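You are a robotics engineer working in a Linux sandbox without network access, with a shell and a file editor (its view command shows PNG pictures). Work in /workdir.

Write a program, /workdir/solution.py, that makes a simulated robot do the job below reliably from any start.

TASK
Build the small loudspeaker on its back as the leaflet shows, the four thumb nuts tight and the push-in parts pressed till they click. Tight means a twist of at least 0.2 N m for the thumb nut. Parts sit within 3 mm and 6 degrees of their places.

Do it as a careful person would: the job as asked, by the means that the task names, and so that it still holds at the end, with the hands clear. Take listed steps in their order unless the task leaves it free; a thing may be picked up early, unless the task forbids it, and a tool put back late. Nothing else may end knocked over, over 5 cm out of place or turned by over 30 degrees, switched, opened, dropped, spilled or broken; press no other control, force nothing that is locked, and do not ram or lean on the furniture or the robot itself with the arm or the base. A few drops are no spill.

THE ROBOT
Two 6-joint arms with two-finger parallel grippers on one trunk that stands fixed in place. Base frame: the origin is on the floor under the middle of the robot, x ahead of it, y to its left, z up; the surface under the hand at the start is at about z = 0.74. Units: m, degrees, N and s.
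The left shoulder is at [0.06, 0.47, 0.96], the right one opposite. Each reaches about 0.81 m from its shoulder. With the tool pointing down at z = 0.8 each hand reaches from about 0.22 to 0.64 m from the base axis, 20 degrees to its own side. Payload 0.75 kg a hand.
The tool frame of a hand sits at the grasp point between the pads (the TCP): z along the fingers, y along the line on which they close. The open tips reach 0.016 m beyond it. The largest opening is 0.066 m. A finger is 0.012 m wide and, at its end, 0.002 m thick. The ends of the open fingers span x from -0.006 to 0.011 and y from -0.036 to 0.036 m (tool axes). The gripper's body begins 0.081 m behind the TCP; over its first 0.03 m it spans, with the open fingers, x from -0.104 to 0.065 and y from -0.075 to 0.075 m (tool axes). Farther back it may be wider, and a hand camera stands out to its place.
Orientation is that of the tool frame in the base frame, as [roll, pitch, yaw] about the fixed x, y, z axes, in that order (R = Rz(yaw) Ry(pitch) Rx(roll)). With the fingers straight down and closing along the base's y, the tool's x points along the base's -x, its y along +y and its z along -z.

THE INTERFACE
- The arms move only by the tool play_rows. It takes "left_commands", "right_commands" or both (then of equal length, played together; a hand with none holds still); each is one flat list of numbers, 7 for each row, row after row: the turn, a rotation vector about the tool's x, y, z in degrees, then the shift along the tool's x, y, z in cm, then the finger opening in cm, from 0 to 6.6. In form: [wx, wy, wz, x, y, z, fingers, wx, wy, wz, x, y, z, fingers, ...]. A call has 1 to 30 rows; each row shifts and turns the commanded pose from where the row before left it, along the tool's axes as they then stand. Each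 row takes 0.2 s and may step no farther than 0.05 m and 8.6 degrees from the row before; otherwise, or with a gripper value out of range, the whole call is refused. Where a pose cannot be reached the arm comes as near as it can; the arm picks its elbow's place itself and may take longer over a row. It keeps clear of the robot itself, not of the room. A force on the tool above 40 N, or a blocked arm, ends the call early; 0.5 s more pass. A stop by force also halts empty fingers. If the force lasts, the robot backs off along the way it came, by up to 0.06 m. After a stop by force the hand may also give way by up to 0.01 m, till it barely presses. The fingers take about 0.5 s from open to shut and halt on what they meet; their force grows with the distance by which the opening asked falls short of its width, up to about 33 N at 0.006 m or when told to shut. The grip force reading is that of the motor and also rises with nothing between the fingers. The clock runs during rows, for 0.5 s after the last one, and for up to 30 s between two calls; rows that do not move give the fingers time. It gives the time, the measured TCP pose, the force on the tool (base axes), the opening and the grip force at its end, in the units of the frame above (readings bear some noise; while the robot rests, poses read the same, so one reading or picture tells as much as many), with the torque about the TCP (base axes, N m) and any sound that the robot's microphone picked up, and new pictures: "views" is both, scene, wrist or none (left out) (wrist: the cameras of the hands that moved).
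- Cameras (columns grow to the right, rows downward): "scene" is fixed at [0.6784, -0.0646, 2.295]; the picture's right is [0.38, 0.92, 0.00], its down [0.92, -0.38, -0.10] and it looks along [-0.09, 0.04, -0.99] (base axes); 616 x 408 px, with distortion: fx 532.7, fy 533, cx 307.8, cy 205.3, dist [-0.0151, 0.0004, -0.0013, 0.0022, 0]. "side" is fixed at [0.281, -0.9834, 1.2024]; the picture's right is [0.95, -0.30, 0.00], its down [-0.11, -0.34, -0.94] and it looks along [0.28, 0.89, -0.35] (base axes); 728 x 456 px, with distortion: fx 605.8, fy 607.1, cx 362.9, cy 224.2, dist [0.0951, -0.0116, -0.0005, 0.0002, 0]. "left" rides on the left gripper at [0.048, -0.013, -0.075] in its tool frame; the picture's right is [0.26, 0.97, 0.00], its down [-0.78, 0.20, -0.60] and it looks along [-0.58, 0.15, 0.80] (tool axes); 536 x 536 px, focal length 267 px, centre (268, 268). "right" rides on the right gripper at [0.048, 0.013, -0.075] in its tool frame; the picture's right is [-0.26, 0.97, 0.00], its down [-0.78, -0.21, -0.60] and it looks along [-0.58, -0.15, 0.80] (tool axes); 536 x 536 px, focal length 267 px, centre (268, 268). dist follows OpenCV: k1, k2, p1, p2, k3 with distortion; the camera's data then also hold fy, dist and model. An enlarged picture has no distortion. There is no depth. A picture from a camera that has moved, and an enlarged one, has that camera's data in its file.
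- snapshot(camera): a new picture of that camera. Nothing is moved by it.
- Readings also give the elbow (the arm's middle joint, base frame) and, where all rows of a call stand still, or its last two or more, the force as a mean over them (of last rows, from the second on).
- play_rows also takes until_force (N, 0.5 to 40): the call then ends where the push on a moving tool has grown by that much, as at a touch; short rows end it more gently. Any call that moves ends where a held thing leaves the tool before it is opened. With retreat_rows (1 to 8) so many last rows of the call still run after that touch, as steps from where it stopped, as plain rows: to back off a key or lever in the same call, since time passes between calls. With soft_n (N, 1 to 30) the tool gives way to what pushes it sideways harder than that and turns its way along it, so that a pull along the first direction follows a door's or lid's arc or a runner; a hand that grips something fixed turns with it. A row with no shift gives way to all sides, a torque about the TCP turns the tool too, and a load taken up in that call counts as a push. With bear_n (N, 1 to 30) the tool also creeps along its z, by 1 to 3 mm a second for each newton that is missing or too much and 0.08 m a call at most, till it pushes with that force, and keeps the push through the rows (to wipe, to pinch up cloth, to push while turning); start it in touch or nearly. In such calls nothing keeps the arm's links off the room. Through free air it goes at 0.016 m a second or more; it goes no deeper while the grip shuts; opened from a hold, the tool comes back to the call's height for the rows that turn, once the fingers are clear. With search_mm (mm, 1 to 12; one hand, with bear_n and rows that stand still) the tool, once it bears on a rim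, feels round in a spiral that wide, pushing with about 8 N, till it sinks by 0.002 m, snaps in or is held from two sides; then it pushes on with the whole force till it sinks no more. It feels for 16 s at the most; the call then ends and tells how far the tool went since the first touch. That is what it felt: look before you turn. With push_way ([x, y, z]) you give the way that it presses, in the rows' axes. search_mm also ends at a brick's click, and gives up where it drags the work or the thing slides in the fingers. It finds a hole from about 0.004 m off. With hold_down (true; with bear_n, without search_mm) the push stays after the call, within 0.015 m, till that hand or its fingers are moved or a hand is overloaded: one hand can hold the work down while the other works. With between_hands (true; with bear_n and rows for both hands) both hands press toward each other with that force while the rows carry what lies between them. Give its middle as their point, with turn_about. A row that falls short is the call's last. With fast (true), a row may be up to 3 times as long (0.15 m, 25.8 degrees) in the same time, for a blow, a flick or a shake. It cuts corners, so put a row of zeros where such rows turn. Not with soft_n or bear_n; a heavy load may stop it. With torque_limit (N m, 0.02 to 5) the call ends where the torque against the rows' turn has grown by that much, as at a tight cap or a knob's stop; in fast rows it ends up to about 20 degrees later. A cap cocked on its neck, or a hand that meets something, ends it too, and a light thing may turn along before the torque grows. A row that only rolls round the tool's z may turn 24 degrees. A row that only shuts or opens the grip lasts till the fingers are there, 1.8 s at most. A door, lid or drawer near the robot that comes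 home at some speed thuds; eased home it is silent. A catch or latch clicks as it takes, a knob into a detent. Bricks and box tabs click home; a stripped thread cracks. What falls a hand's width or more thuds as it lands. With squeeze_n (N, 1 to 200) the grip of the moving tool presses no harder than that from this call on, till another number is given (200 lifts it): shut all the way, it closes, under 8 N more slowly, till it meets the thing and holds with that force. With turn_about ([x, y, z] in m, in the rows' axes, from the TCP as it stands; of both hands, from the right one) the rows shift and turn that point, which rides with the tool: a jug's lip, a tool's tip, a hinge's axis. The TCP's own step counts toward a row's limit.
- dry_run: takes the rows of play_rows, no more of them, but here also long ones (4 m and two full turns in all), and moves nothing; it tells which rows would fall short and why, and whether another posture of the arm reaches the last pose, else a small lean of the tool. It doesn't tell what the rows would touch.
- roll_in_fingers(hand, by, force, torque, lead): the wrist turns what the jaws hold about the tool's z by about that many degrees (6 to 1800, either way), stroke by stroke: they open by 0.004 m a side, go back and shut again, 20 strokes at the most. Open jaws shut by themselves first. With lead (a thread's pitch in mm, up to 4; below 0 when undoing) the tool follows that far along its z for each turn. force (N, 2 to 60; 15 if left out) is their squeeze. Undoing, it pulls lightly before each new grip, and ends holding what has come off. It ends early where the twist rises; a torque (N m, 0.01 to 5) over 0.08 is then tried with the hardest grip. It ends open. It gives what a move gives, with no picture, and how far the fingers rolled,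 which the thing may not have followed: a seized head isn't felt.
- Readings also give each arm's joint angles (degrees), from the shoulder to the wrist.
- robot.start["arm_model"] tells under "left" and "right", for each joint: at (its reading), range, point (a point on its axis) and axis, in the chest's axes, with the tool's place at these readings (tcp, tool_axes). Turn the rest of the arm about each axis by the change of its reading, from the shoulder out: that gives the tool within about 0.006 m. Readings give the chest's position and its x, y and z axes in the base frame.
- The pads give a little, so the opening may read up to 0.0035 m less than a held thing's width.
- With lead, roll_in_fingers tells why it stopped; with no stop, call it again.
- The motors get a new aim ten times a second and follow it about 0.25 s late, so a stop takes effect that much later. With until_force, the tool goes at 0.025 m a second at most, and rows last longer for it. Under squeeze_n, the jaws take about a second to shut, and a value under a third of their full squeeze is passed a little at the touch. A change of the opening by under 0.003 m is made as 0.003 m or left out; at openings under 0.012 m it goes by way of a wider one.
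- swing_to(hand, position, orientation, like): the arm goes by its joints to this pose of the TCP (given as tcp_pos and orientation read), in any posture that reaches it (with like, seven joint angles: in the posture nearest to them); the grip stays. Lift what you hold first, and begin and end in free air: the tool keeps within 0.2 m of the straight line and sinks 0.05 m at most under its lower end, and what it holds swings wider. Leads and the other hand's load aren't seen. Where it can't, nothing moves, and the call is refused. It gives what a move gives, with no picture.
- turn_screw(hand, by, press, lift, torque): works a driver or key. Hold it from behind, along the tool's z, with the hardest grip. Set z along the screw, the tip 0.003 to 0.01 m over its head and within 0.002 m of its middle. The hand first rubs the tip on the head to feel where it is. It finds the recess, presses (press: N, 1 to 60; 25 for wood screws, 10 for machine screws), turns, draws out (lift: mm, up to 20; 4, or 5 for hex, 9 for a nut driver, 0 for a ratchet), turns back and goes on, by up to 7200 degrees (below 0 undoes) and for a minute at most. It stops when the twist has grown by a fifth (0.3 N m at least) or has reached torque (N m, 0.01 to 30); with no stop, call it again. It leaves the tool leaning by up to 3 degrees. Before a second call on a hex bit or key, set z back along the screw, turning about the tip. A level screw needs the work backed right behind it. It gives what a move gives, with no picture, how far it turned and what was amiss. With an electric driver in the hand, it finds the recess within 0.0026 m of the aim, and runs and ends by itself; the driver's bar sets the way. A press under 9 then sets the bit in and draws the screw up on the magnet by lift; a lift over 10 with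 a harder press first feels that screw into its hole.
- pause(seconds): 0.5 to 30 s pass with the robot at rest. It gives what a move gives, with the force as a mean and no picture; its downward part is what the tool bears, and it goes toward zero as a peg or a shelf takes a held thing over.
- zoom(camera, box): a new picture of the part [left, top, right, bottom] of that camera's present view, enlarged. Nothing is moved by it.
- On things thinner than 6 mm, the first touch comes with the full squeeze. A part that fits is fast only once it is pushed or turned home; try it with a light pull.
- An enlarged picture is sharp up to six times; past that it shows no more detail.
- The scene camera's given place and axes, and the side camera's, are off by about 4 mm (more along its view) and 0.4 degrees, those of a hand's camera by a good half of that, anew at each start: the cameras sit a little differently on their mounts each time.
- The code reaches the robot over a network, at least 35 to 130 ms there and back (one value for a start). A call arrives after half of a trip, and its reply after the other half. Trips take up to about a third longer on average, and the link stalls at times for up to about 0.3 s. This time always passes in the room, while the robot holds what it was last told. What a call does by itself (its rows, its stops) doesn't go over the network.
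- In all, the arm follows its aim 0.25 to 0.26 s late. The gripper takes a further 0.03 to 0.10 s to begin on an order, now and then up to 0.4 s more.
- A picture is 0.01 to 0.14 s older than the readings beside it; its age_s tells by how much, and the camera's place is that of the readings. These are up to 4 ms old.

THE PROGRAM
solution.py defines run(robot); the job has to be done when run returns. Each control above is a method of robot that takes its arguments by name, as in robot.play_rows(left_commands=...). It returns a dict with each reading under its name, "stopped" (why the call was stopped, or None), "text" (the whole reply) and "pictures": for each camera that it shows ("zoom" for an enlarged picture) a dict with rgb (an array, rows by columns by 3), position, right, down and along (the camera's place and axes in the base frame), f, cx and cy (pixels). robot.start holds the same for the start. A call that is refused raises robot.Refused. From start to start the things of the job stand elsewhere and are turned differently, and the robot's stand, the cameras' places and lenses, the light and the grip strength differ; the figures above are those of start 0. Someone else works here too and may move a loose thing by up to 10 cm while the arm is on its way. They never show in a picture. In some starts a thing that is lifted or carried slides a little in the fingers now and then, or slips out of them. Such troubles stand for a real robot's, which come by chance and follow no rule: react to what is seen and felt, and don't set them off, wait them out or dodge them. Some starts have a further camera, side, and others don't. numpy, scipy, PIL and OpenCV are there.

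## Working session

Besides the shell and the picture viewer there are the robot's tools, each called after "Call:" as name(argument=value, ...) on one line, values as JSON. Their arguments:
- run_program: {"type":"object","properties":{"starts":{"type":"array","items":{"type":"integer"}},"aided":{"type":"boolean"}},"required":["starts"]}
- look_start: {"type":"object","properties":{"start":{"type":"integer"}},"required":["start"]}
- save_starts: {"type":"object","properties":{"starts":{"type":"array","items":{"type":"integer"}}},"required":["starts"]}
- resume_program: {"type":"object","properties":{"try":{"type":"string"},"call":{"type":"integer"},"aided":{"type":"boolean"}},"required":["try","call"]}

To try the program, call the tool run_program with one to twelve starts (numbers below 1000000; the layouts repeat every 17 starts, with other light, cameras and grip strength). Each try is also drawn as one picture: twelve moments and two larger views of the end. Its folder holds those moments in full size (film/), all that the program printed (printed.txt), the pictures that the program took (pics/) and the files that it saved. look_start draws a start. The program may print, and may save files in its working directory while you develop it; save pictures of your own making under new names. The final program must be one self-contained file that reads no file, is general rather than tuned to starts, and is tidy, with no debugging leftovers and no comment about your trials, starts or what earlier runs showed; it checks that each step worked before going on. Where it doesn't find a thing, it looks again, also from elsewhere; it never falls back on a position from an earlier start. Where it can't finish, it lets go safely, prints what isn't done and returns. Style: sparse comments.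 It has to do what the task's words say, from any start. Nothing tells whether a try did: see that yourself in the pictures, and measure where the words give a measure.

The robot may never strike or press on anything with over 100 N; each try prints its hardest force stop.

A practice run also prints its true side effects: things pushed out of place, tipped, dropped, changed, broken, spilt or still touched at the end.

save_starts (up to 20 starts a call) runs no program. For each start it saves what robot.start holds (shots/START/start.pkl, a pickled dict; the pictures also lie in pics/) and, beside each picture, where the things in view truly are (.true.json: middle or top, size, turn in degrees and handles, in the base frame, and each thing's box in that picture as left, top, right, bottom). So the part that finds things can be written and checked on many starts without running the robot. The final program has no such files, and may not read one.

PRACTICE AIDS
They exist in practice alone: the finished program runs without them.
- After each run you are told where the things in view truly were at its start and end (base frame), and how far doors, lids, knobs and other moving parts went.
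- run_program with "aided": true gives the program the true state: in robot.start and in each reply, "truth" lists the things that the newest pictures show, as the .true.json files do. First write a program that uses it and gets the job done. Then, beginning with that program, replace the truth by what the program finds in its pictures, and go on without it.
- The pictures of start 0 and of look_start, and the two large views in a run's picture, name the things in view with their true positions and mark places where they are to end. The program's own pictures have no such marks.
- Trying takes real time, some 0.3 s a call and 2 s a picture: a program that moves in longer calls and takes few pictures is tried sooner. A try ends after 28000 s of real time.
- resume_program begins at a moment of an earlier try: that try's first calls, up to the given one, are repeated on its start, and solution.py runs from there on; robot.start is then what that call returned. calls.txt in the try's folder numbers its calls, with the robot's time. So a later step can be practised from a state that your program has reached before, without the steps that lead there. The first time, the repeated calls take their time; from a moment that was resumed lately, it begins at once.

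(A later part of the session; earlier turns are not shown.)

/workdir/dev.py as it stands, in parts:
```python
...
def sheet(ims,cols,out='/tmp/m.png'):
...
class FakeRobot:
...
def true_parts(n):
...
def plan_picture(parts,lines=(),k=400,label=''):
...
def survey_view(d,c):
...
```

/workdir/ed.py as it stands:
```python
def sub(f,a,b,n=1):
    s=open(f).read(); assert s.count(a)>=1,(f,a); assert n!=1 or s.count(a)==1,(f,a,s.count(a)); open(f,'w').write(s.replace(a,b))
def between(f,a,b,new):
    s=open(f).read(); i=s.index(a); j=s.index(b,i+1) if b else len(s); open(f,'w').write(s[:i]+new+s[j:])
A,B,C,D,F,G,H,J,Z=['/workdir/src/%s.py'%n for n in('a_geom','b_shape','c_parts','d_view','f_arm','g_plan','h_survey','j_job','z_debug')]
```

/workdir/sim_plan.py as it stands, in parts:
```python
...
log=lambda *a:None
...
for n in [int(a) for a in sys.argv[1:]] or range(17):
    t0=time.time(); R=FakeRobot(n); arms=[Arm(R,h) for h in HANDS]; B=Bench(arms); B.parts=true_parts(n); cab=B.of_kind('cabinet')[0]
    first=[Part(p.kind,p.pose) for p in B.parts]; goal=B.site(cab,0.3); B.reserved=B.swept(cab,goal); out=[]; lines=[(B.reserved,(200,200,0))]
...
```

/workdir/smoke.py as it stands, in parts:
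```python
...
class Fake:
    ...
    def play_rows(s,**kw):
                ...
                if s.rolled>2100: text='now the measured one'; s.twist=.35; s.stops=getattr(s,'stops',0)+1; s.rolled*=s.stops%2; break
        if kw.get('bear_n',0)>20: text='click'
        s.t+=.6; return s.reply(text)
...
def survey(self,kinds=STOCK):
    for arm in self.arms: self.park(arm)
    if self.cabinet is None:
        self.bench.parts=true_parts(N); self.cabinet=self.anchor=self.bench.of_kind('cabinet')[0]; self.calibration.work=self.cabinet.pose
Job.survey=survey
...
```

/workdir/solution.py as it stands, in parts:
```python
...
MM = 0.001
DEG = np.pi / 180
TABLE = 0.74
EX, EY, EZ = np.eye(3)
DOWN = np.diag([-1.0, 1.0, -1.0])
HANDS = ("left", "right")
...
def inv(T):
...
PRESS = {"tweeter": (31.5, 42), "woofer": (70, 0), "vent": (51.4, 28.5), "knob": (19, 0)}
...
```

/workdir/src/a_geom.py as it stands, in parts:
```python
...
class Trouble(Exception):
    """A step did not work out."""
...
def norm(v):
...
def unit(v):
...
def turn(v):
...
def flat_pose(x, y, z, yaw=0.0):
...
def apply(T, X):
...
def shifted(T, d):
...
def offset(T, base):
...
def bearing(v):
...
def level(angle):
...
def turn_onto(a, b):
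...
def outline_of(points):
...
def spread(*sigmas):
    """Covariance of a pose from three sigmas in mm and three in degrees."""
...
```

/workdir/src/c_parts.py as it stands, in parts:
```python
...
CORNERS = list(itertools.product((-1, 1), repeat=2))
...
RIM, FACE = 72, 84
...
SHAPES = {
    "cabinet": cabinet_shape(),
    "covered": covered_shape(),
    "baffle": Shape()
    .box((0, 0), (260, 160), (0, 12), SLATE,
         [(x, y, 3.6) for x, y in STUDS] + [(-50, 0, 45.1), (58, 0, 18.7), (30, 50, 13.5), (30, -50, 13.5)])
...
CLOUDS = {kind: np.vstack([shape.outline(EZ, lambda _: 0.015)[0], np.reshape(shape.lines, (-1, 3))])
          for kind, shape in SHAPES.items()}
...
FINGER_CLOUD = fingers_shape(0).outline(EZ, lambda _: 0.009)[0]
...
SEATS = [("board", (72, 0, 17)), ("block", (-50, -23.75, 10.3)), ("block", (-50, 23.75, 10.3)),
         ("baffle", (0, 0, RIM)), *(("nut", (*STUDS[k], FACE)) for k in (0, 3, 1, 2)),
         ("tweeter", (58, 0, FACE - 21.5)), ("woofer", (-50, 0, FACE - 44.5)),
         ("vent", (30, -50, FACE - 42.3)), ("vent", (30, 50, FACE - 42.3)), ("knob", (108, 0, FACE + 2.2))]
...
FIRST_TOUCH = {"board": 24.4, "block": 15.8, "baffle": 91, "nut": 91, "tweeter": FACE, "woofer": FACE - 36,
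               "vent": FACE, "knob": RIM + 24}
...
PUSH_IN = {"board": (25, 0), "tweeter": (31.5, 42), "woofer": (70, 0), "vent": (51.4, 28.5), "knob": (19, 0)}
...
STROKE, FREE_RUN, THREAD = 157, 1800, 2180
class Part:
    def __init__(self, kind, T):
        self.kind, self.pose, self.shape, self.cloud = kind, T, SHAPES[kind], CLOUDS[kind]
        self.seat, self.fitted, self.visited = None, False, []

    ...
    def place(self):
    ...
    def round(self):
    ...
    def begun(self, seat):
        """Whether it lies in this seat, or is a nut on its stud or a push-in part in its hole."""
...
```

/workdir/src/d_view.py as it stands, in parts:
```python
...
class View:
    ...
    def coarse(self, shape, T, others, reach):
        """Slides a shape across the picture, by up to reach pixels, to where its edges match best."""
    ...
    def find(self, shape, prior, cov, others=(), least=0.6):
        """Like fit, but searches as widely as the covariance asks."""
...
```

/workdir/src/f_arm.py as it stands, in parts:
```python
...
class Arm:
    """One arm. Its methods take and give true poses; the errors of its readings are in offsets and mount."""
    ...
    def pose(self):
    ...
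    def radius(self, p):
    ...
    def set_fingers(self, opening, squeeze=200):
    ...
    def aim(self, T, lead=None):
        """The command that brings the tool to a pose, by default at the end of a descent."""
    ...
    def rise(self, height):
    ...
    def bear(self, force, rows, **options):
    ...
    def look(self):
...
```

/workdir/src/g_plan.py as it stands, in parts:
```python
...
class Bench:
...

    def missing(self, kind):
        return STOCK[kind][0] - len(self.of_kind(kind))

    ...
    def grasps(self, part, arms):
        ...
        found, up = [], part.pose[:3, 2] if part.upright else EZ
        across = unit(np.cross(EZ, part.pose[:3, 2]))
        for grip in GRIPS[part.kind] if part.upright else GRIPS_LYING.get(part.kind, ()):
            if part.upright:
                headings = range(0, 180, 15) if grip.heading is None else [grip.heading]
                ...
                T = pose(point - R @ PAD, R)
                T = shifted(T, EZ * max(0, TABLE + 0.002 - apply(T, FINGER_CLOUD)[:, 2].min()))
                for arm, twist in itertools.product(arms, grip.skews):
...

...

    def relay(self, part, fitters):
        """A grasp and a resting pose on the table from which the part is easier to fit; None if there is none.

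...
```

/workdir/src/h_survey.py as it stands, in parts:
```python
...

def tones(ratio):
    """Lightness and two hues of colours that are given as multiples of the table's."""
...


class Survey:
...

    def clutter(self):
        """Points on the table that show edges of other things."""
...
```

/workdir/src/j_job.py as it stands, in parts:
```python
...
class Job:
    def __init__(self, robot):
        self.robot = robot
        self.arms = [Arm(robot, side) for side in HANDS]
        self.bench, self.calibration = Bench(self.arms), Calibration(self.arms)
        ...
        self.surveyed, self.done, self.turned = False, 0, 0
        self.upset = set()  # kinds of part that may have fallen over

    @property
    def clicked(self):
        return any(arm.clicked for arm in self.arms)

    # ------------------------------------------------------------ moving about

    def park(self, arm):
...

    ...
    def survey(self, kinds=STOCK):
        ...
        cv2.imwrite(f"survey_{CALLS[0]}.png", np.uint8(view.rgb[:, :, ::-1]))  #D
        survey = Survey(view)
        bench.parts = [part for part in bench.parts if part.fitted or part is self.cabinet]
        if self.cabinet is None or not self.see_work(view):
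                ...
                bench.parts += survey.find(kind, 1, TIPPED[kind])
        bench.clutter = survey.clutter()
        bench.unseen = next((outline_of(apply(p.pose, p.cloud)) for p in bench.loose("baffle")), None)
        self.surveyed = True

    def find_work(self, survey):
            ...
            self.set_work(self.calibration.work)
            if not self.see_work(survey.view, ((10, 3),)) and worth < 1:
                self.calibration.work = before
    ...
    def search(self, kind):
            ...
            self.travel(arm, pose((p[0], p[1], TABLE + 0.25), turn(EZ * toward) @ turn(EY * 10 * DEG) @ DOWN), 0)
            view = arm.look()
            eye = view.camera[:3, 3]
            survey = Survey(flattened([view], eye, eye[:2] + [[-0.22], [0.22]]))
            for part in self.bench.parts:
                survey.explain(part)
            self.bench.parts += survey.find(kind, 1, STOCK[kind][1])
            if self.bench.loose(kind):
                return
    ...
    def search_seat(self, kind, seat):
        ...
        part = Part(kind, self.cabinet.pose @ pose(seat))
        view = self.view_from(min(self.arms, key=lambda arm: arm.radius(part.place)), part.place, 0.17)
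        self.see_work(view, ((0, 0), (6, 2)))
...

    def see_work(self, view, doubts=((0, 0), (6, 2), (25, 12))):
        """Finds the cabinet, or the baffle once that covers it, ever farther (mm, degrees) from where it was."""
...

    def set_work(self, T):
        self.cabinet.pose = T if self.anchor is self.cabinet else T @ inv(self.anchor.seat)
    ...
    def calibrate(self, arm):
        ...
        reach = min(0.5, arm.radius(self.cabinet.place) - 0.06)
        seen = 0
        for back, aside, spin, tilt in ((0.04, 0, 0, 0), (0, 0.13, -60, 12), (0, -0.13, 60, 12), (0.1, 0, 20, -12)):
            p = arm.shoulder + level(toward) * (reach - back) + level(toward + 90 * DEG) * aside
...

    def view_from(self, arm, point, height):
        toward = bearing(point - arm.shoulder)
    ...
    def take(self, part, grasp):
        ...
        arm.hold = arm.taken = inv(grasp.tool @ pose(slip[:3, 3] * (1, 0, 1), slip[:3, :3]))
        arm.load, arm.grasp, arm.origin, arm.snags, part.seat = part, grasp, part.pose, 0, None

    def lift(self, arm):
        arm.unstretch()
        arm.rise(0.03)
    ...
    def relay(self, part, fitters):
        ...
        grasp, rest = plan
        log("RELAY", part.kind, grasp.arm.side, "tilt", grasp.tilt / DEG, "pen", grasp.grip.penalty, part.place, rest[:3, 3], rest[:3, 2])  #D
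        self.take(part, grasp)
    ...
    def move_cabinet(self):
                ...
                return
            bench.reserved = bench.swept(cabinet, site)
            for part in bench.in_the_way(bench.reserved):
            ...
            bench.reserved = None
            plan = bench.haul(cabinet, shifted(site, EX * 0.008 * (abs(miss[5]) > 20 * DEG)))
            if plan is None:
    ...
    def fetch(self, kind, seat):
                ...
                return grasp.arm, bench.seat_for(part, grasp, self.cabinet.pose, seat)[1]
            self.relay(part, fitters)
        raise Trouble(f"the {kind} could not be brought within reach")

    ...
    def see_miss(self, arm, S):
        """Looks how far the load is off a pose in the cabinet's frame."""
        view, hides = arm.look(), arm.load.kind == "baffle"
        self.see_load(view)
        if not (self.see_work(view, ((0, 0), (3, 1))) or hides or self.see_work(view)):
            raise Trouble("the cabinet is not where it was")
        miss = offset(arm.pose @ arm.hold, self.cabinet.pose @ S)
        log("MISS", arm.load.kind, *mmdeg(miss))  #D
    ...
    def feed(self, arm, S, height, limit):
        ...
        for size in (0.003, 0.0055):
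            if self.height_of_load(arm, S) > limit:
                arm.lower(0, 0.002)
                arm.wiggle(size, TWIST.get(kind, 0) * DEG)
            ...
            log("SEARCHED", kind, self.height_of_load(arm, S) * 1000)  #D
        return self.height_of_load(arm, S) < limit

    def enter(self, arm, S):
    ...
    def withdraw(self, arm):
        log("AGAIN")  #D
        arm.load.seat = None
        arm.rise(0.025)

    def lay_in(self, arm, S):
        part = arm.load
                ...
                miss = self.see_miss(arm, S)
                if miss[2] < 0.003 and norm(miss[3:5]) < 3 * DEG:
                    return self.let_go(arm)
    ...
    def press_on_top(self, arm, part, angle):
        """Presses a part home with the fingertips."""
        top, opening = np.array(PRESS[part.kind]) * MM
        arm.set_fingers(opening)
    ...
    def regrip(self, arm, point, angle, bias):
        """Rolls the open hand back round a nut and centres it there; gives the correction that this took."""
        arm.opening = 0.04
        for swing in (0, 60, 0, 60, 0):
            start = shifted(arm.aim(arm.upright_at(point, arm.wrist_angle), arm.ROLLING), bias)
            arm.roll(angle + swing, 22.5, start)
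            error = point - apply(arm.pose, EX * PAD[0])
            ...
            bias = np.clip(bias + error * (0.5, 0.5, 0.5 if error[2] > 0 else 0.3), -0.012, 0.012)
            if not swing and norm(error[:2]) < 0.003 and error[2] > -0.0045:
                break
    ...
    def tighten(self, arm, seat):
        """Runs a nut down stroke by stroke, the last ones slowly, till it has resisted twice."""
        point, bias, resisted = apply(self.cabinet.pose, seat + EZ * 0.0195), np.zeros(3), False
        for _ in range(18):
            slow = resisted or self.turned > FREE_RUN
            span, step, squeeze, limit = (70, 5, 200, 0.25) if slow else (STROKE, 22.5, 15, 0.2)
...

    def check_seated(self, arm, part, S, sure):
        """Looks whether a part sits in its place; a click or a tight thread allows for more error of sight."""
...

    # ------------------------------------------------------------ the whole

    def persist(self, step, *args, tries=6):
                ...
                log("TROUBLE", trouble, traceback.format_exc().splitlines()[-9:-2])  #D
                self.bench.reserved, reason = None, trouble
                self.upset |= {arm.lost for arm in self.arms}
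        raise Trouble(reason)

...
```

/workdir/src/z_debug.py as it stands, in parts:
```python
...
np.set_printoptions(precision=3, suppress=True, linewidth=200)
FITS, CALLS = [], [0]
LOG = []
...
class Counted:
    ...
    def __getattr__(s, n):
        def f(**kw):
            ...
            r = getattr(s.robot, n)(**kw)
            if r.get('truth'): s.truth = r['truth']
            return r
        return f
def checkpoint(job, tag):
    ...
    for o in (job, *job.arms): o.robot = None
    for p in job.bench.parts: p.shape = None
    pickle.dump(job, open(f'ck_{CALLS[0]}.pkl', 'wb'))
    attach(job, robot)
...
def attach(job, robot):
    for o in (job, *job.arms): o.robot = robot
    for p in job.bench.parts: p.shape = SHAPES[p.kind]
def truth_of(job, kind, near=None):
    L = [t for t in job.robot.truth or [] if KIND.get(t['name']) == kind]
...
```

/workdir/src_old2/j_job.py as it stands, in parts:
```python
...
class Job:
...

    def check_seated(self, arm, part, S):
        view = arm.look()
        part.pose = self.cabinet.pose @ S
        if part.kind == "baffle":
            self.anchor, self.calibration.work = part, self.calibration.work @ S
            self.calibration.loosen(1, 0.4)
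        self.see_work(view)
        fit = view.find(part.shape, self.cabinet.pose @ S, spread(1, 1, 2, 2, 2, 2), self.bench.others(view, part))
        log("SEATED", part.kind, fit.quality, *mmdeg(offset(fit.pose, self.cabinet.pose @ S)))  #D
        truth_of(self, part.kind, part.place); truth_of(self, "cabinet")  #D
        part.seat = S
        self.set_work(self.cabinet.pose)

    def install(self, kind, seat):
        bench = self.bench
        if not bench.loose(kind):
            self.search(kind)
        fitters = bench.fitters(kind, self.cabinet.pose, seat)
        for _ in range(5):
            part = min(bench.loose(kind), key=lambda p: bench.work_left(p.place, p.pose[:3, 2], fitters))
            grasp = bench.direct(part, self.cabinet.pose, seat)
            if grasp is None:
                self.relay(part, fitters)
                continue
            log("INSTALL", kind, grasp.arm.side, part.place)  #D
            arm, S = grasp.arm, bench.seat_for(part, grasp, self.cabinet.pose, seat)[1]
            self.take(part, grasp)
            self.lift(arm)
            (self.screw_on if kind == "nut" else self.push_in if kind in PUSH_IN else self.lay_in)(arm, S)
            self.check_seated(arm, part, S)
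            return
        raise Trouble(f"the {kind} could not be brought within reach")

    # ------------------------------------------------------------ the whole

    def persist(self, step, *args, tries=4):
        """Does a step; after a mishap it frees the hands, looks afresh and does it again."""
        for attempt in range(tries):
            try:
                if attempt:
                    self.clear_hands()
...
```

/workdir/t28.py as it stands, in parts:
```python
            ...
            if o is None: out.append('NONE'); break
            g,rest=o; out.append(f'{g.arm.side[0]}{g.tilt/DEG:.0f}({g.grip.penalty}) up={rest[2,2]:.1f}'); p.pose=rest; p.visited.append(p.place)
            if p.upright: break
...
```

```bash
cd /workdir; python3 - <<'EOF'
from ed import *
# ---- plan
sub(G,'''        across = unit(np.cross(EZ, part.pose[:3, 2]))
''','''        across = unit(np.cross(EZ, part.pose[:3, 2]))
        floor = TABLE if part.seat is None else apply(part.pose, part.cloud)[:, 2].min() + 0.001
''')
sub(G,'max(0, TABLE + 0.002 - apply(T, FINGER_CLOUD)','max(0, floor + 0.002 - apply(T, FINGER_CLOUD)')
# ---- survey
sub(H,'''def tones(ratio):''','''def settled(T, supports):
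    """The baffle's pose where it comes down flat or leaning on the table and on these points."""
    flat = flat_pose(*T[:2, 3], TABLE, bearing(T[:3, 0]))
    half, X = CLOUDS["baffle"][:, :2].max(0), apply(inv(flat), supports)
    X = np.vstack([X[(np.abs(X[:, :2]) < half).all(1)], np.c_[CORNERS * half, np.zeros(4)]])
    a, b, c = linprog(EZ, -np.c_[X[:, :2], np.ones(len(X))], -X[:, 2], bounds=(None, None)).x
    return flat @ pose(EZ * c, turn_onto(EZ, np.array([-a, -b, 1])))


def tones(ratio):''')
sub(H,'''    def clutter(self):''','''    def find_leaning(self, lost, parts):
        """Finds the baffle near where it fell, among the parts that lay there before."""
        supports = np.vstack([apply(p.pose, p.cloud) for p in parts if p.kind != "baffle"])
        steps, guesses = np.linspace(-0.1, 0.1, 6), []
        for x, y, yaw in itertools.product(steps, steps, range(-30, 31, 10)):
            guesses += self.match("baffle", settled(lost.pose @ flat_pose(x, y, 0, yaw * DEG), supports), (24, 24))
        others = [(p.shape, p.pose) for p in parts if p.kind == "cabinet"]
        fit = max((self.view.fit(lost.shape, T, spread(8, 8, 10, 7, 7, 5), others, reach=16)
                   for _, T in sorted(guesses, key=lambda g: -g[0])[:10]), key=lambda f: f.quality)
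        log("LEANING", fit.quality, fit.pose[:3, 3], fit.pose[:3, 2])  #D
        return [Part("baffle", fit.pose)] * (fit.quality > 0.55)

    def find_on_work(self, kind, cabinet, height, parts, seat):
        """Finds a part that has fallen onto the cabinet or into it, apart from its seat."""
        shape, others, starts = SHAPES[kind], [(p.shape, p.pose) for p in parts], []
        for tilt in STOCK[kind][1] + TIPPED.get(kind, []):
            rest = resting(kind, tilt, height - TABLE)
            yaws = range(0, 360 if tilt or shape.boxes else 1, 20)
            for x, y, yaw in itertools.product(np.linspace(-0.1, 0.1, 5), (-0.05, 0, 0.05), yaws):
                starts.append(self.view.coarse(shape, cabinet.pose @ flat_pose(x, y, 0, yaw * DEG) @ rest, others, 36))
        fits = [self.view.fit(shape, T, spread(3, 3, 3, 4, 4, 8), others) for T, _ in sorted(starts, key=lambda s: -s[1])[:15]]
        for fit in sorted(fits, key=lambda f: -f.quality):
            part = Part(kind, fit.pose)
            part.seat, middle = inv(cabinet.pose) @ fit.pose, apply(fit.pose, part.cloud.mean(0))
            free = all(norm((middle - p.place)[:2]) > 0.02 for p in parts if p.kind not in ("cabinet", "baffle"))
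            log("ON WORK", kind, fit.quality, fit.count, part.seat[:3, 3], part.seat[2, 2], free)  #D
            if fit.quality > 0.7 and free and norm((part.seat[:3, 3] - seat)[:2]) > 0.008:
                return [part]
        return []

    def clutter(self):''')
# ---- job
sub(J,'''        self.robot = robot
        self.arms = [Arm(robot, side) for side in HANDS]''','''        self.robot, self.sounds = robot, []
        self.arms = [Arm(robot, side, self.sounds) for side in HANDS]''')
sub(J,'''        self.upset = set()  # kinds of part that may have fallen over
''','''        self.upset = set()  # kinds of part that may have fallen
''')
sub(J,'return any(arm.clicked for arm in self.arms)','return self.sounds[-1:] not in ([], ["pop"])')
sub(J,'''    # ------------------------------------------------------------ moving about
''','''    def nearest(self, point):
        return min(self.arms, key=lambda arm: arm.radius(point))

    # ------------------------------------------------------------ moving about
''')
between(J,'        survey = Survey(view)\n','        bench.clutter = ','''        survey, before = Survey(view), bench.parts
        bench.parts = [part for part in before if part.fitted or part is self.cabinet]
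        for lost in (arm.lost for arm in self.arms):
            if lost and lost.kind == "baffle" and bench.missing("baffle"):
                bench.parts += survey.find_leaning(lost, before)
        if self.cabinet is None or not self.see_work(view):
            self.find_work(survey)
        for part in bench.parts:
            survey.explain(part)
        for kind in kinds:
            if bench.missing(kind):
                bench.parts += survey.find(kind, bench.missing(kind), STOCK[kind][1], 0.005 * (kind == "baffle"))
        for kind in self.upset - {"baffle"}:
            if bench.missing(kind):
                bench.parts += survey.find(kind, 1, TIPPED.get(kind, ()))
            if bench.missing(kind):
                height = FIRST_TOUCH["block"] if self.anchor is self.cabinet else FACE
                work = [part for part in bench.parts if part.fitted or part is self.cabinet]
                bench.parts += survey.find_on_work(kind, self.cabinet, height * MM, work, np.array(SEATS[self.done][1]) * MM)
''')
sub(J,'''next((outline_of(apply(p.pose, p.cloud)) for p in bench.loose("baffle")), None)''','''next((part.footprint for part in bench.loose("baffle")), None)''')
sub(J,'''self.view_from(min(self.arms, key=lambda arm: arm.radius(part.place)), part.place, 0.17)''','''self.view_from(self.nearest(part.place), part.place, 0.17)''')
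between(J,'    def see_work(self, view, doubts','    def set_work(','''    def see_work(self, view, doubts=((0, 0), (6, 2), (25, 12)), least=0.5):
        """Finds the cabinet, or the baffle once that covers it."""
        T = self.calibration.see_work(view, self.anchor.shape, self.bench.others(view, self.anchor), doubts, least)
        if T is not None:
            self.set_work(T)
        return T is not None

''')
sub(J,'self.see_work(survey.view, ((10, 3),))','self.see_work(survey.view, ((10, 3),), 0.6)')
between(J,'        seen = 0\n','    def view_from(','''        views, seen = [], 0
        for back, aside, spin, tilt in ((0.04, 0, 0, 0), (0, 0.13, -60, 12), (0, -0.13, 60, 12), (0.1, 0, 20, -12)):
            p = arm.shoulder + level(toward) * (reach - back) + level(toward + 90 * DEG) * aside
            R = turn(EZ * (toward + spin * DEG)) @ turn(EY * tilt * DEG) @ DOWN
            self.travel(arm, pose((p[0], p[1], TABLE + 0.21), R), 0)
            views.append(arm.look())
            seen += self.see_work(views[-1], ((0, 0), (6, 2)), 0.6)
        if seen < 2:
            raise Trouble(f"the {arm.side} hand's camera does not find the cabinet")
        self.calibration.see_fingers(views)

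''')
sub(J,'''        arm.load, arm.grasp, arm.origin, arm.snags, part.seat = part, grasp, part.pose, 0, None
''','''        arm.load, arm.grasp, arm.origin, arm.snags, part.seat = part, grasp, part.pose, 0, None
        for other in self.arms:
            other.lost = None
''')
between(J,'    def relay(self, part, fitters):','        log("RELAY"','''    def make_room(self, area, site, spared=None):
        """Takes the loose parts out of an area; tells whether there were any."""
        bench = self.bench
        parts = [part for part in bench.in_the_way(area) if part is not spared]
        bench.reserved.append(area)
        for part in parts:
            seats = [np.array(seat) * MM for kind, seat in SEATS if kind == part.kind]
            if part in bench.in_the_way(area):
                self.relay(part, site, {arm for seat in seats for arm in bench.fitters(part.kind, site, seat)})
        bench.reserved.pop()
        return bool(parts)

    def relay(self, part, site, fitters):
        """Sets a part down where it is easier to fit to the cabinet at its site."""
        for _ in range(3):
            plan = self.bench.relay(part, fitters)
            if plan is None:
                raise Trouble(f"no hand can get at the {part.kind}")
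            grasp, rest = plan
            if part.kind != "baffle" or not self.make_room(Part(part.kind, rest).footprint, site, part):
                break
''')
between(J,'            bench.reserved = bench.swept(cabinet, site)','            plan = bench.haul(','''            self.make_room(bench.swept(cabinet, site), site)
''')
sub(J,'            self.relay(part, fitters)\n','            self.relay(part, self.cabinet.pose, fitters)\n')
sub(J,'''        if not (self.see_work(view, ((0, 0), (3, 1))) or hides or self.see_work(view)):
''','''        if not (self.see_work(view, ((0, 0), (3, 1)), 0.6) or hides) and not self.see_work(view):
''') if 0 else None
between(J,'        view, hides = arm.look()','        miss = offset(arm.pose @ arm.hold, self.cabinet.pose @ S)','''        view = arm.look()
        self.see_load(view)
        if arm.load.kind == "baffle":
            self.see_work(view, ((0, 0), (3, 1)), 0.6)
        elif not self.see_work(view):
            raise Trouble("the cabinet is not where it was")
''')
sub(J,'''        if self.height_of_load(arm, S) > limit:
            arm.bear(20 if kind in PUSH_IN else 8, 2, search_mm=3)''','''        if self.height_of_load(arm, S) > limit and arm.load.round:
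            arm.bear(20, 2, search_mm=3)''')
sub(J,'        return self.height_of_load(arm, S) < limit\n','        return self.height_of_load(arm, S) < limit + 0.0015 * (kind == "block")\n')
sub(J,'''        arm.load.seat = None
        arm.rise(0.025)
''','''        arm.load.seat = None
        arm.rise(0.025)
        self.calibration.loosen(1.5, 0.5)
''')
sub(J,'if miss[2] < 0.003 and norm(miss[3:5]) < 3 * DEG:','if miss[2] < 0.004 and norm(miss[3:5]) < 1.2 * part.slant:')
sub(J,'np.array(PRESS[part.kind])','np.array(PUSH_IN[part.kind])')
sub(J,'''        top, opening = np.array(PUSH_IN[part.kind]) * MM
''','''        top, opening = np.array(PUSH_IN[part.kind]) * MM
        self.calibration.loosen(1.5, 0.5)
''')
sub(J,'''        arm.opening = 0.04
        for swing in (0, 60, 0, 60, 0):
            start = shifted(arm.aim(arm.upright_at(point, arm.wrist_angle), arm.ROLLING), bias)
''','''        arm.opening, sinking = 0.04, EZ * 0.004 * (angle == -STROKE)
        for swing in (0, 60, 0, 60, 0):
            start = shifted(arm.aim(arm.upright_at(point, arm.wrist_angle), arm.ROLLING), bias + sinking)
''')
sub(J,'and error[2] > -0.0045:','and abs(error[2]) < 0.0045:')
sub(J,'''        point, bias, resisted = apply(self.cabinet.pose, seat + EZ * 0.0195), np.zeros(3), False
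        for _ in range(18):
''','''        bias, resisted = np.zeros(3), False
        for _ in range(20):
            point = apply(self.cabinet.pose, seat + EZ * (0.0198 + 0.0008 * max(0, THREAD - self.turned) / 360))
''')
between(J,'    def check_seated(','    # ------------------------------------------------------------ the whole','''    def check_seated(self, arm, part, S):
        """Takes a click as proof that a part sits in its place, or else looks."""
        view, part.pose, part.seat = arm.look(), self.cabinet.pose @ S, S
        if part.kind == "baffle":
            self.anchor, self.calibration.work, part.fitted = part, self.calibration.work @ S, True
            self.cabinet.shape = SHAPES["covered"]
        self.calibration.loosen(1.5, 0.5)
        self.see_work(view)
        T, others = self.cabinet.pose @ S, self.bench.others(view, part)
        fit = view.find(part.shape, T, spread(1, 1, 2, 2, 2, 2), others)
        if fit.quality < 0.6:
            fit = max(fit, view.find(part.shape, T, spread(4, 4, 5, 6, 6, 6), others), key=lambda f: f.quality)
        miss, leeway = part.miss(fit.pose, T), 2 if part.kind == "nut" else 1
        log("SEATED", part.kind, fit.quality, *mmdeg(miss), self.sounds)  #D
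        truth_of(self, part.kind, part.place); truth_of(self, "cabinet")  #D
        sits = (fit.quality > 0.5 / leeway and norm(miss[:2]) < 0.004 and miss[2] < 0.0018 * leeway
                and norm(miss[3:5]) < part.slant)
        if not (sits or self.clicked):
            raise Trouble(f"the {part.kind} does not sit in its place")
        if part.kind in PUSH_IN and not self.clicked:
            print(f"The {part.kind} sits in its place, but was not heard to click.")
        part.fitted = True

    def locate(self, kind, seat):
        """Makes sure that a part for this seat is known; one that has clicked is in the seat."""
        bench = self.bench
        if self.clicked:
            bench.parts = [part for part in bench.parts if part.kind != kind or part.fitted or part.seat is None]
            bench.parts.append(Part(kind, self.cabinet.pose @ pose(seat), pose(seat)))
        if bench.missing(kind) and not self.surveyed:
            self.survey()
        if bench.missing(kind) and not any(part.seat is not None for part in bench.loose(kind)):
            self.search_seat(kind, seat)
        if not bench.loose(kind) and kind not in self.upset:
            self.upset.add(kind)
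            self.survey()
        if not bench.loose(kind):
            self.search(kind)

    def install(self, kind, seat):
        if self.anchor.kind == kind:
            return
        self.locate(kind, seat)
        if kind == "baffle" and cramped(self.cabinet):
            self.move_cabinet()
        part = next((p for p in self.bench.loose(kind) if p.begun(seat)), None)
        if part is not None:
            arm, S = self.nearest(part.place), pose(seat)
            if kind == "nut":
                arm.set_fingers(0.04)
                self.hover_over(arm, inv(self.cabinet.pose) @ arm.upright_at(part.place + EZ * 0.022, 0), 0.03)
            elif self.clicked:
                self.view_from(arm, part.place, 0.17)
        else:
            arm, S = self.fetch(kind, seat)
            part = arm.load
            (self.start_nut if kind == "nut" else self.push_in if kind in PUSH_IN else self.lay_in)(arm, S)
        if kind == "nut":
            self.tighten(arm, seat)
        for angle in (0, 60, -60):
            if kind in PUSH_IN and not self.clicked:
                self.press_on_top(arm, part, angle)
                log("TOP CLICK" if self.clicked else "NO CLICK")  #D
        self.check_seated(arm, part, S)

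''')
sub(J,'''                self.bench.reserved, reason = None, trouble
                self.upset |= {arm.lost for arm in self.arms}
''','''                self.bench.reserved, reason = [], trouble
                self.upset |= {arm.lost.kind for arm in self.arms if arm.lost} - {"cabinet"}
''')
sub(J,'''            for arm in self.arms:
                arm.clicked = False
''','''            self.sounds.clear()
''')
sub(C,'''    def __init__(self, kind, T):
        self.kind, self.pose, self.shape, self.cloud = kind, T, SHAPES[kind], CLOUDS[kind]
        self.seat, self.fitted, self.visited = None, False, []''','''    """A part and its pose; one that is in or on the cabinet also has a seat, its pose in the cabinet's frame."""

    def __init__(self, kind, T, seat=None):
        self.kind, self.pose, self.shape, self.cloud = kind, T, SHAPES[kind], CLOUDS[kind]
        self.seat, self.fitted, self.visited = seat, False, []''')
sub(G,'''    def missing(self, kind):
        return STOCK[kind][0] - len(self.of_kind(kind))''','''    def missing(self, kind):
        return max(0, STOCK[kind][0] - len(self.of_kind(kind)))''')
# ---- debug
sub(Z,'''    for p in job.bench.parts: p.shape = SHAPES[p.kind]
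''','''    for p in job.bench.parts + [a.lost for a in job.arms if a.lost]: p.shape = SHAPES[p.kind]
    if job.anchor is not job.cabinet: job.cabinet.shape = SHAPES['covered']
''')
sub(Z,'''    for p in job.bench.parts: p.shape = None
''','''    for p in job.bench.parts + [a.lost for a in job.arms if a.lost]: p.shape = None
''')
sub(Z,'''            if r.get('truth'): s.truth = r['truth']
''','''            if r.get('truth'): s.truth = r['truth']
            if r.get('time_s', 0) > CAP[0]: raise TimeoutError('overtime')
''')
sub(Z,'FITS, CALLS = [], [0]','FITS, CALLS, CAP = [], [0], [1700]')
EOF
sed -i 's/arms=\[Arm(R,h) for h in HANDS\]/arms=[Arm(R,h,[]) for h in HANDS]/' sim_plan.py; sed -i "s/text='click'/text='heard: snap'/; s/if kw.get('bear_n',0)>20/if kw.get('bear_n',0)>10/" smoke.py; python3 build.py x0.py; time python3 smoke.py 0 9
```

```text
2049 lines
troubles 0 cpu 23
0 time 1048 calls 644 pics 129

troubles 0 cpu 21
9 time 929 calls 549 pics 114

real	0m45.111s
user	0m44.149s
sys	0m0.472s
```

```bash
cd /workdir; python3 - <<'EOF'
from ed import *
sub(J,'return self.sounds[-1:] not in ([], ["pop"])','return SEATS[self.done][0] in PUSH_IN and self.sounds[-1:] not in ([], ["pop"])')
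EOF
ls runs/030_start{70,71,74,82}/survey_* runs/030_start70/ck_* runs/030_start68/ck_* | tr '\n' ' ' | sed 's/runs.030_start//g'
cat > t37.py <<'EOF'
exec(open('/workdir/dev.py').read())
import types
log_fit=lambda *a:None
L=[]
log=lambda *a:L.append(a)
def load_job(f):
    m=sys.modules['sol']=types.ModuleType('sol')
    for k,v in list(globals().items()):
        if isinstance(v,type): setattr(m,k,v)
    j=pickle.load(open(f,'rb'))
    for p in j.bench.parts: p.shape=SHAPES[p.kind]
    if j.anchor is not j.cabinet: j.cabinet.shape=SHAPES['covered']
    return j
if __name__=='__main__':
  for a in sys.argv[1:]:
    s,c=a.split(':'); d='runs/030_start'+s; c=int(c)
    ck=max(int(x.split('_')[-1][:-4]) for x in glob.glob(d+'/ck_*') if int(x.split('_')[-1][:-4])<=c)
    j=load_job(f'{d}/ck_{ck}.pkl'); v,F=survey_view(d,c); j.set_work(F['pose']); sv=Survey(v)
    work=[p for p in j.bench.parts if p.fitted or p is j.cabinet]
    for kind in ('nut','tweeter','woofer','vent','knob') if j.anchor is not j.cabinet else ('board','block'):
        L.clear(); t=time.time(); r=sv.find_on_work(kind,j.cabinet,(FACE if j.anchor is not j.cabinet else 15.8)*MM,work,np.array(SEATS[j.done][1])*MM)
        best=[l for l in L if l[-1]][:1]
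        print(a,SEATS[j.done][0],'|',kind,len(r),[(round(l[2],2),l[3],(l[4]*1000).round(),round(l[5],1)) for l in best],round(time.time()-t),'s')
EOF
```

```text
68/ck_116.pkl 68/ck_161.pkl 68/ck_185.pkl 68/ck_233.pkl 68/ck_40.pkl 68/ck_466.pkl 68/ck_539.pkl 68/ck_592.pkl 68/ck_647.pkl 68/ck_694.pkl 68/ck_725.pkl 68/ck_756.pkl 68/ck_797.pkl 68/ck_986.pkl 70/ck_128.pkl 70/ck_156.pkl 70/ck_254.pkl 70/ck_324.pkl 70/ck_375.pkl 70/ck_38.pkl 70/ck_449.pkl 70/ck_514.pkl 70/ck_560.pkl 70/ck_766.pkl 70/ck_87.pkl 70/survey_10.png 70/survey_229.png 70/survey_289.png 70/survey_38.png 70/survey_582.png 70/survey_621.png 70/survey_660.png 70/survey_699.png 70/survey_738.png 71/survey_11.png 71/survey_309.png 71/survey_40.png 71/survey_662.png 71/survey_677.png 74/survey_12.png 74/survey_215.png 74/survey_42.png 74/survey_591.png 74/survey_622.png 74/survey_653.png 74/survey_682.png 74/survey_711.png 82/survey_10.png 82/survey_168.png 82/survey_264.png 82/survey_38.png 82/survey_541.png 82/survey_751.png 82/survey_780.png 82/survey_808.png 82/survey_835.png 82/survey_868.png 
```

```bash
cd /workdir; timeout 550 python3 t37.py 70:582 70:229 71:309 71:662 74:591 82:168 82:541 2>&1 | cut -c1-150
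```

```text
70:582 tweeter | nut 0 [(0.66, 38, array([38., 34., 84.]), np.float64(1.0))] 18 s
70:582 tweeter | tweeter 1 [(0.96, 92, array([36., 31., 84.]), np.float64(1.0))] 2 s
70:582 tweeter | woofer 0 [(0.16, 274, array([25., 43., 83.]), np.float64(1.0))] 2 s
70:582 tweeter | vent 0 [(0.54, 74, array([-34.,   3.,  97.]), np.float64(0.1))] 21 s
70:582 tweeter | knob 0 [(0.54, 26, array([38., 24., 84.]), np.float64(1.0))] 18 s
70:229 block | board 0 [] 21 s
70:229 block | block 0 [(0.95, 47, array([-50.,  26.,  16.]), np.float64(1.0))] 18 s
71:309 nut | nut 1 [(0.87, 39, array([-79., -53.,  84.]), np.float64(1.0))] 21 s
71:309 nut | tweeter 0 [(0.43, 97, array([ 0., 20., 84.]), np.float64(1.0))] 2 s
71:309 nut | woofer 0 [(0.19, 248, array([-7., -1., 84.]), np.float64(1.0))] 2 s
71:309 nut | vent 0 [(0.54, 75, array([-13.,   0.,  98.]), np.float64(0.2))] 23 s
71:309 nut | knob 0 [(0.49, 24, array([-74., -55.,  84.]), np.float64(1.0))] 19 s
71:662 knob | nut 0 [(0.22, 32, array([-74., -12.,  97.]), np.float64(0.0))] 21 s
71:662 knob | tweeter 0 [(0.28, 97, array([-100.,   25.,   84.]), np.float64(1.0))] 2 s
71:662 knob | woofer 0 [(0.16, 223, array([-27., -15.,  84.]), np.float64(1.0))] 2 s
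71:662 knob | vent 0 [] 22 s
71:662 knob | knob 0 [(0.24, 25, array([107.,   1.,  84.]), np.float64(1.0))] 18 s
74:591 vent | nut 0 [(0.68, 40, array([28., 48., 84.]), np.float64(1.0))] 20 s
74:591 vent | tweeter 0 [(0.24, 95, array([35., 50., 84.]), np.float64(1.0))] 2 s
74:591 vent | woofer 0 [(0.15, 238, array([-101.,   -5.,   84.]), np.float64(1.0))] 2 s
74:591 vent | vent 0 [] 22 s
74:591 vent | knob 0 [(0.25, 27, array([108.,  -2.,  84.]), np.float64(1.0))] 18 s
82:168 block | board 0 [(0.26, 62, array([ 95., -43.,  16.]), np.float64(1.0))] 22 s
82:168 block | block 0 [(0.67, 21, array([93.,  5., 16.]), np.float64(1.0))] 18 s
82:541 nut | nut 1 [(0.79, 38, array([-80.,  38.,  83.]), np.float64(1.0))] 21 s
82:541 nut | tweeter 0 [(0.36, 94, array([  5., -10.,  84.]), np.float64(1.0))] 2 s
82:541 nut | woofer 0 [(0.2, 259, array([ -4., -27.,  84.]), np.float64(1.0))] 2 s
82:541 nut | vent 0 [(0.53, 75, array([ -9., -17.,  97.]), np.float64(0.1))] 23 s
82:541 nut | knob 0 [(0.54, 25, array([-77.,  42.,  85.]), np.float64(1.0))] 20 s
```

```bash
cd /workdir; sed -i 's/if fit.quality > 0.7 and free/if fit.quality > 0.74 and free/' src/h_survey.py; grep -n "0.74 and free" src/h_survey.py | wc -l
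cat > sim_plan.py <<'EOF'
"""plans the whole job on true poses through Job's own fetch/relay/move_cabinet, with the handling stubbed"""
exec(open('t37.py').read().split("if __name__")[0])
log=lambda *a:None
truth_of=lambda *a:None
def take(self,part,g): g.arm.load=part; g.arm.grasp=g; self.note=f'{part.kind}>{g.arm.side[0]}{abs(g.tilt)/DEG:.0f}'+(f'({g.grip.penalty})' if g.grip.penalty else '')
def put_down(self,arm,rest): out.append(self.note); lines.append(([arm.load.place,rest[:3,3]],COL[arm.load.kind])); arm.load.pose=rest; arm.load=None
def haul(self,g,way): out.append(f'haul:{g.arm.side[0]}{len(way)}'); self.cabinet.pose=way[-1]
Job.take,Job.put_down,Job.haul,Job.lift=take,put_down,haul,lambda s,a:None
ims=[]
for n in sys.argv[1:] or range(17):
    t0=time.time(); out=[]; lines=[]
    if str(n).isdigit():
        R=FakeRobot(int(n)); j=Job(R); j.bench.parts=true_parts(int(n)); j.cabinet=j.anchor=j.bench.of_kind('cabinet')[0]
        j.bench.unseen=next((p.footprint for p in j.bench.loose('baffle')),None)
    else: j=load_job(n); j.bench.reserved=[]
    B=j.bench; first=[Part(p.kind,p.pose) for p in B.parts]
    try:
        if j.done==0: j.move_cabinet()
        for kind,seat in SEATS[j.done:]:
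            if not B.loose(kind): out.append(kind+' missing'); continue
            arm,S=j.fetch(kind,np.array(seat)*MM); p=arm.load; arm.load=None; p.fitted=True; p.seat=S; p.pose=j.cabinet.pose@S; out.append(kind.upper()[:2]+arm.side[0]+('t' if arm.grasp.tilt else ''))
    except Trouble as t: out.append('!! '+str(t))
    print(n,j.cabinet.place[:2],'moves',sum('>' in o for o in out),' '.join(out),round(time.time()-t0),'s',flush=True)
    ims.append(plan_picture(first+[j.cabinet],lines,label=str(n)[-12:]))
sheet(ims,4)
EOF
(timeout 560 python3 sim_plan.py runs/030_start68/ck_233.pkl runs/030_start68/ck_40.pkl 0 1 2 3 4 5 6 > /tmp/p1.txt 2>&1 &) ; timeout 560 python3 sim_plan.py 7 8 9 10 11 12 13 14 15 16 > /tmp/p2.txt 2>&1; sleep 5; cat /tmp/p1.txt /tmp/p2.txt | sed 's/baffle/BAF/g; s/tweeter/tw/g; s/woofer/wo/g' | cut -c1-330
```

```text
1
runs/030_start68/ck_233.pkl [0.3  0.05] moves 9 nut>r0 BAF>r0(2.4) BAr nut>r0 nut>r47 NUl NUr nut>r0 nut>r47 NUl NUr TWl WOl vent>l35 VEl vent>l28 vent>l35 VEl KNr 15 s
runs/030_start68/ck_40.pkl [0.3  0.05] moves 14 tw>l0 nut>r0 nut>r0 haul:r11 board>l35(0.7) BOl BLl block>l20(0.1) BLl nut>r0 BAF>r0(2.4) BAr nut>r0 nut>r41 NUl NUr nut>r0 nut>r47 NUl NUr TWl WOl vent>l35 VEl vent>l28 vent>l35 VEl KNr 19 s
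0 [0.3  0.05] moves 15 nut>r0 nut>r0 tw>l0 haul:r11 board>l35(0.7) BOl BLl block>l20(0.1) BLl BAF>r20(1) BAr nut>r0 nut>r0 nut>r41 NUl NUr nut>r0 nut>r0 nut>r41 NUl NUr TWl WOl vent>l35 VEl vent>l28 vent>l35 VEl KNr 23 s
1 [0.3  0.02] moves 12 wo>l0 knob>l0 haul:r11 board>l41 BOl block>r41 BLr block>r41 BLr BAF>r28(2.2) BAr NUr nut>r0 nut>r41 NUl NUr nut>r0 nut>r47 NUl TWl WOl vent>l35 VEl vent>l35 VEl KNl 15 s
2 [0.3  0.06] moves 10 nut>l0 nut>r20 haul:l11 board>l41 BOl BLl block>l0(0.1) BLl BAF>r20 BAr NUl NUr nut>r41 NUl NUr TWl WOl vent>l35 VEl vent>l0 vent>l35 VEl knob>l41 KNl 12 s
3 [0.3  0.05] moves 9 nut>r0 nut>r0 haul:l11 BOl BLl BLl BAr nut>r0 nut>r47 NUl NUr nut>l41 NUl NUr TWl WOl vent>l20(2) vent>l35 VEl vent>l47(1.5) vent>l35 VEl KNr 12 s
4 [0.3  0.05] moves 9 board>l0 nut>r0 vent>l0 vent>l35 knob>r0 haul:r11 BOl BLl BLl BAr nut>r41 NUl NUr nut>r41 NUl NUr tw>l41 TWl WOl VEl vent>l35 VEl KNr 11 s
5 [0.3  0.05] moves 6 nut>l0 nut>r0 vent>l35 haul:l11 haul:r11 BOl BLl BLl BAF>r20 BAr NUl NUr nut>r35 NUl NUr TWl WOl VEl vent>l35(1.5) VEl KNr 13 s
6 [0.3  0.03] moves 8 board>l0 haul:l11 BOl BLl BLl BAF>r20(1) BAr nut>r0 nut>r41 NUl NUr nut>r28 nut>l10 NUl NUr TWl WOl vent>l35 VEl vent>l35 VEl KNr 13 s
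7 [0.3  0.03] moves 11 nut>r0 vent>l0 haul:r11 board>l35 BOl BLl BLl BAr nut>r0 nut>l41 NUl NUr nut>r0 nut>r47 NUl NUr TWl WOl vent>l35 VEl vent>l20 vent>l35 VEl knob>r28 KNr 13 s
8 [0.3  0.05] moves 10 block>l0 nut>r0 haul:l11 BOl BLl BLl BAr nut>r0 nut>r47 NUl NUr nut>r0 nut>r10 nut>l28 NUl nut missing TWl WOl vent>l35 VEl vent>l35 VEl knob>r35 KNr 13 s
9 [0.3  0.03] moves 10 block>l10(0.1) haul:r11 BOl BLl BLl BAF>r20 BAr NUr nut>r35 NUl NUr nut>r35 NUl TWl wo>l41 WOl vent>l0(2) vent>l35 VEl vent>l35 vent>l35 VEl knob>r41 KNl 17 s
10 [0.3  0.03] moves 7 nut>l0 knob>l0 haul:l11 BOl BLl block>l28 BLl BAr NUr NUl NUr nut missing tw>l41 TWl WOl vent>l0 vent>l35 VEl vent>l35 VEl KNl 7 s
11 [0.3  0.05] moves 12 haul:l11 board>l41 BOl BLl block>l28 BLl BAF>r35(2.4) BAr nut>r0 nut>l41 NUl NUr nut>r0 nut>r41 NUl nut>r35 NUr tw>l20 TWl WOl vent>l35 VEl vent>l0 vent>l35 VEl KNr 17 s
12 [0.3  0.05] moves 9 haul:r11 BOl BLl BLl BAr nut>r0 nut>r41 NUl NUr nut>r0 nut>r47 NUl nut>r28 NUr TWl wo>l20 WOl vent>l35 VEl vent>l41 VEl knob>r41 KNr 12 s
13 [0.3  0.06] moves 8 haul:l11 board>r41(0.7) BOr BLl BLl BAF>r20 BAr nut>l41 NUl NUr nut>r35 NUl NUr tw>l10 TWl wo>l20 WOl vent>l35 VEl vent>l35 VEl KNl 11 s
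14 [0.3  0.05] moves 8 nut>r0 knob>r10 haul:r11 BOl BLl BLl BAr nut>r35 NUl NUr nut>r35 NUl NUr tw>l20 TWl WOl vent>l35 VEl vent>l28(2) vent>l35 VEl KNr 10 s
15 [0.3  0.05] moves 15 wo>l0 tw>l20 haul:l11 BOl block>l0(0.1) BLl block>l20 BLl BAF>r28(2) BAr nut>r0 nut>r0 nut>r10 nut>l35 NUl NUr nut>r0 nut>r41 NUl NUr TWl WOl vent>l0 vent>l35 VEl vent>l28(2) vent>l35 VEl KNr 19 s
16 [0.3  0.05] moves 14 nut>r0 nut>l0 wo>l0 tw>l0 haul:l11 board>l28 BOl block>l10 BLl block>l35(0.1) BLl BAr NUl NUr nut>r0 nut>r0 nut>r41 NUl NUr TWl WOl vent>l0 vent>l35 VEl vent>l0 vent>l35 VEl KNr 15 s
```

```bash
cd /workdir; python3 - <<'EOF'
from ed import *
between(G,'            cost = (np.where(gap > 0.012','            for grasp in grasps:','''            cost = (np.where(gap > 0.012, (np.clip(0.045 - gap, 0, None) / 0.03) ** 2, np.inf) + REGRASP * covered + tried
                    + left + 1.5 * (left > REGRASP) + 5 * (left > max(now - 1, 0.8))
                    + np.linalg.norm((spots - part.place)[:, :2], axis=1))
''')
EOF
(timeout 560 python3 sim_plan.py 0 1 2 3 4 5 6 7 > /tmp/p1.txt 2>&1 &) ; timeout 560 python3 sim_plan.py 8 9 10 11 12 13 14 15 16 > /tmp/p2.txt 2>&1; sleep 15; cat /tmp/p1.txt /tmp/p2.txt | sed 's/baffle/BAF/g; s/tweeter/tw/g; s/woofer/wo/g; s/\[.*\] moves//; s/ [A-Z][A-Z][lr]\b/./g' | cut -c1-230
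```

```text
0  13 nut>r0 nut>r0 tw>l0 haul:r11 board>l35(0.7).. block>l20(0.1). BAF>r20(1). nut>r0 nut>r0 nut>r41.. nut>r41.... vent>l35. vent>l28 vent>l35.. 16 s
1  11 wo>l0 knob>l0 haul:r11 board>l41. block>r41. block>r41. BAF>r28(2.2).. nut>r41.. nut>r0 nut>r47... vent>l35. vent>l35.. 14 s
2  10 nut>l0 nut>r20 haul:l11 board>l41.. block>l0(0.1). BAF>r20... nut>r41.... vent>l35. vent>l0 vent>l35. knob>l41. 12 s
3  9 nut>r0 nut>r0 haul:l11.... nut>r0 nut>r47.. nut>l41.... vent>l20(2) vent>l35. vent>l47(1.5) vent>l35.. 12 s
4  9 board>l0 nut>r0 vent>l0 vent>l35 knob>r0 haul:r11.... nut>r41.. nut>r41.. tw>l41... vent>l35.. 11 s
5  6 nut>l0 nut>r0 vent>l35 haul:l11 haul:r11... BAF>r20... nut>r35..... vent>l35(1.5).. 14 s
6  7 board>l0 haul:l11... BAF>r20(1). nut>r41.. nut>r28 nut>l10.... vent>l35. vent>l35.. 12 s
7  10 nut>r0 vent>l0 haul:r11 board>l35.... nut>r47.. nut>r0 nut>r47.... vent>l35. vent>l20 vent>l35. knob>r28. 12 s
8  8 block>l0 nut>r0 haul:l11.... nut>r0 nut>r47.. nut>r41. nut missing.. vent>l35. vent>l35. knob>r35. 9 s
9  10 block>l10(0.1) haul:r11... BAF>r20.. nut>r35.. nut>r35.. wo>l41. vent>l0(2) vent>l35. vent>l35 vent>l35. knob>r41. 15 s
10  7 nut>l0 knob>l0 haul:l11.. block>l28..... nut missing tw>l41.. vent>l0 vent>l35. vent>l35.. 7 s
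11  11 haul:l11 board>l41.. block>l28. BAF>r35(2.4). nut>r0 nut>l41.. nut>r41. nut>r35. tw>l20.. vent>l35. vent>l0 vent>l35.. 14 s
12  8 haul:r11.... nut>r0 nut>r41.. nut>r41. nut>r28.. wo>l20. vent>l35. vent>l41. knob>r41. 9 s
13  8 haul:l11 board>r41(0.7)... BAF>r20. nut>l41.. nut>r35.. tw>l10. wo>l20. vent>l35. vent>l35.. 11 s
14  8 nut>r0 knob>r10 haul:r11.... nut>r35.. nut>r35.. tw>l20.. vent>l35. vent>l28(2) vent>l35.. 10 s
15  11 wo>l0 tw>l20 haul:l11. block>l0(0.1). block>l20. BAF>r28(2). nut>r41.. nut>r47.... vent>l0 vent>l35. vent>l28(2) vent>l35.. 12 s
16  12 nut>r0 nut>l0 wo>l0 tw>l0 haul:l11 board>l28. block>l10. block>l35(0.1).... nut>r41.... vent>l0 vent>l35. vent>l0 vent>l35.. 13 s
```

```bash
cd /workdir; python3 build.py x0.py; timeout 300 python3 smoke.py 15
```

```text
2050 lines
troubles 0 cpu 17
15 time 960 calls 579 pics 117
```

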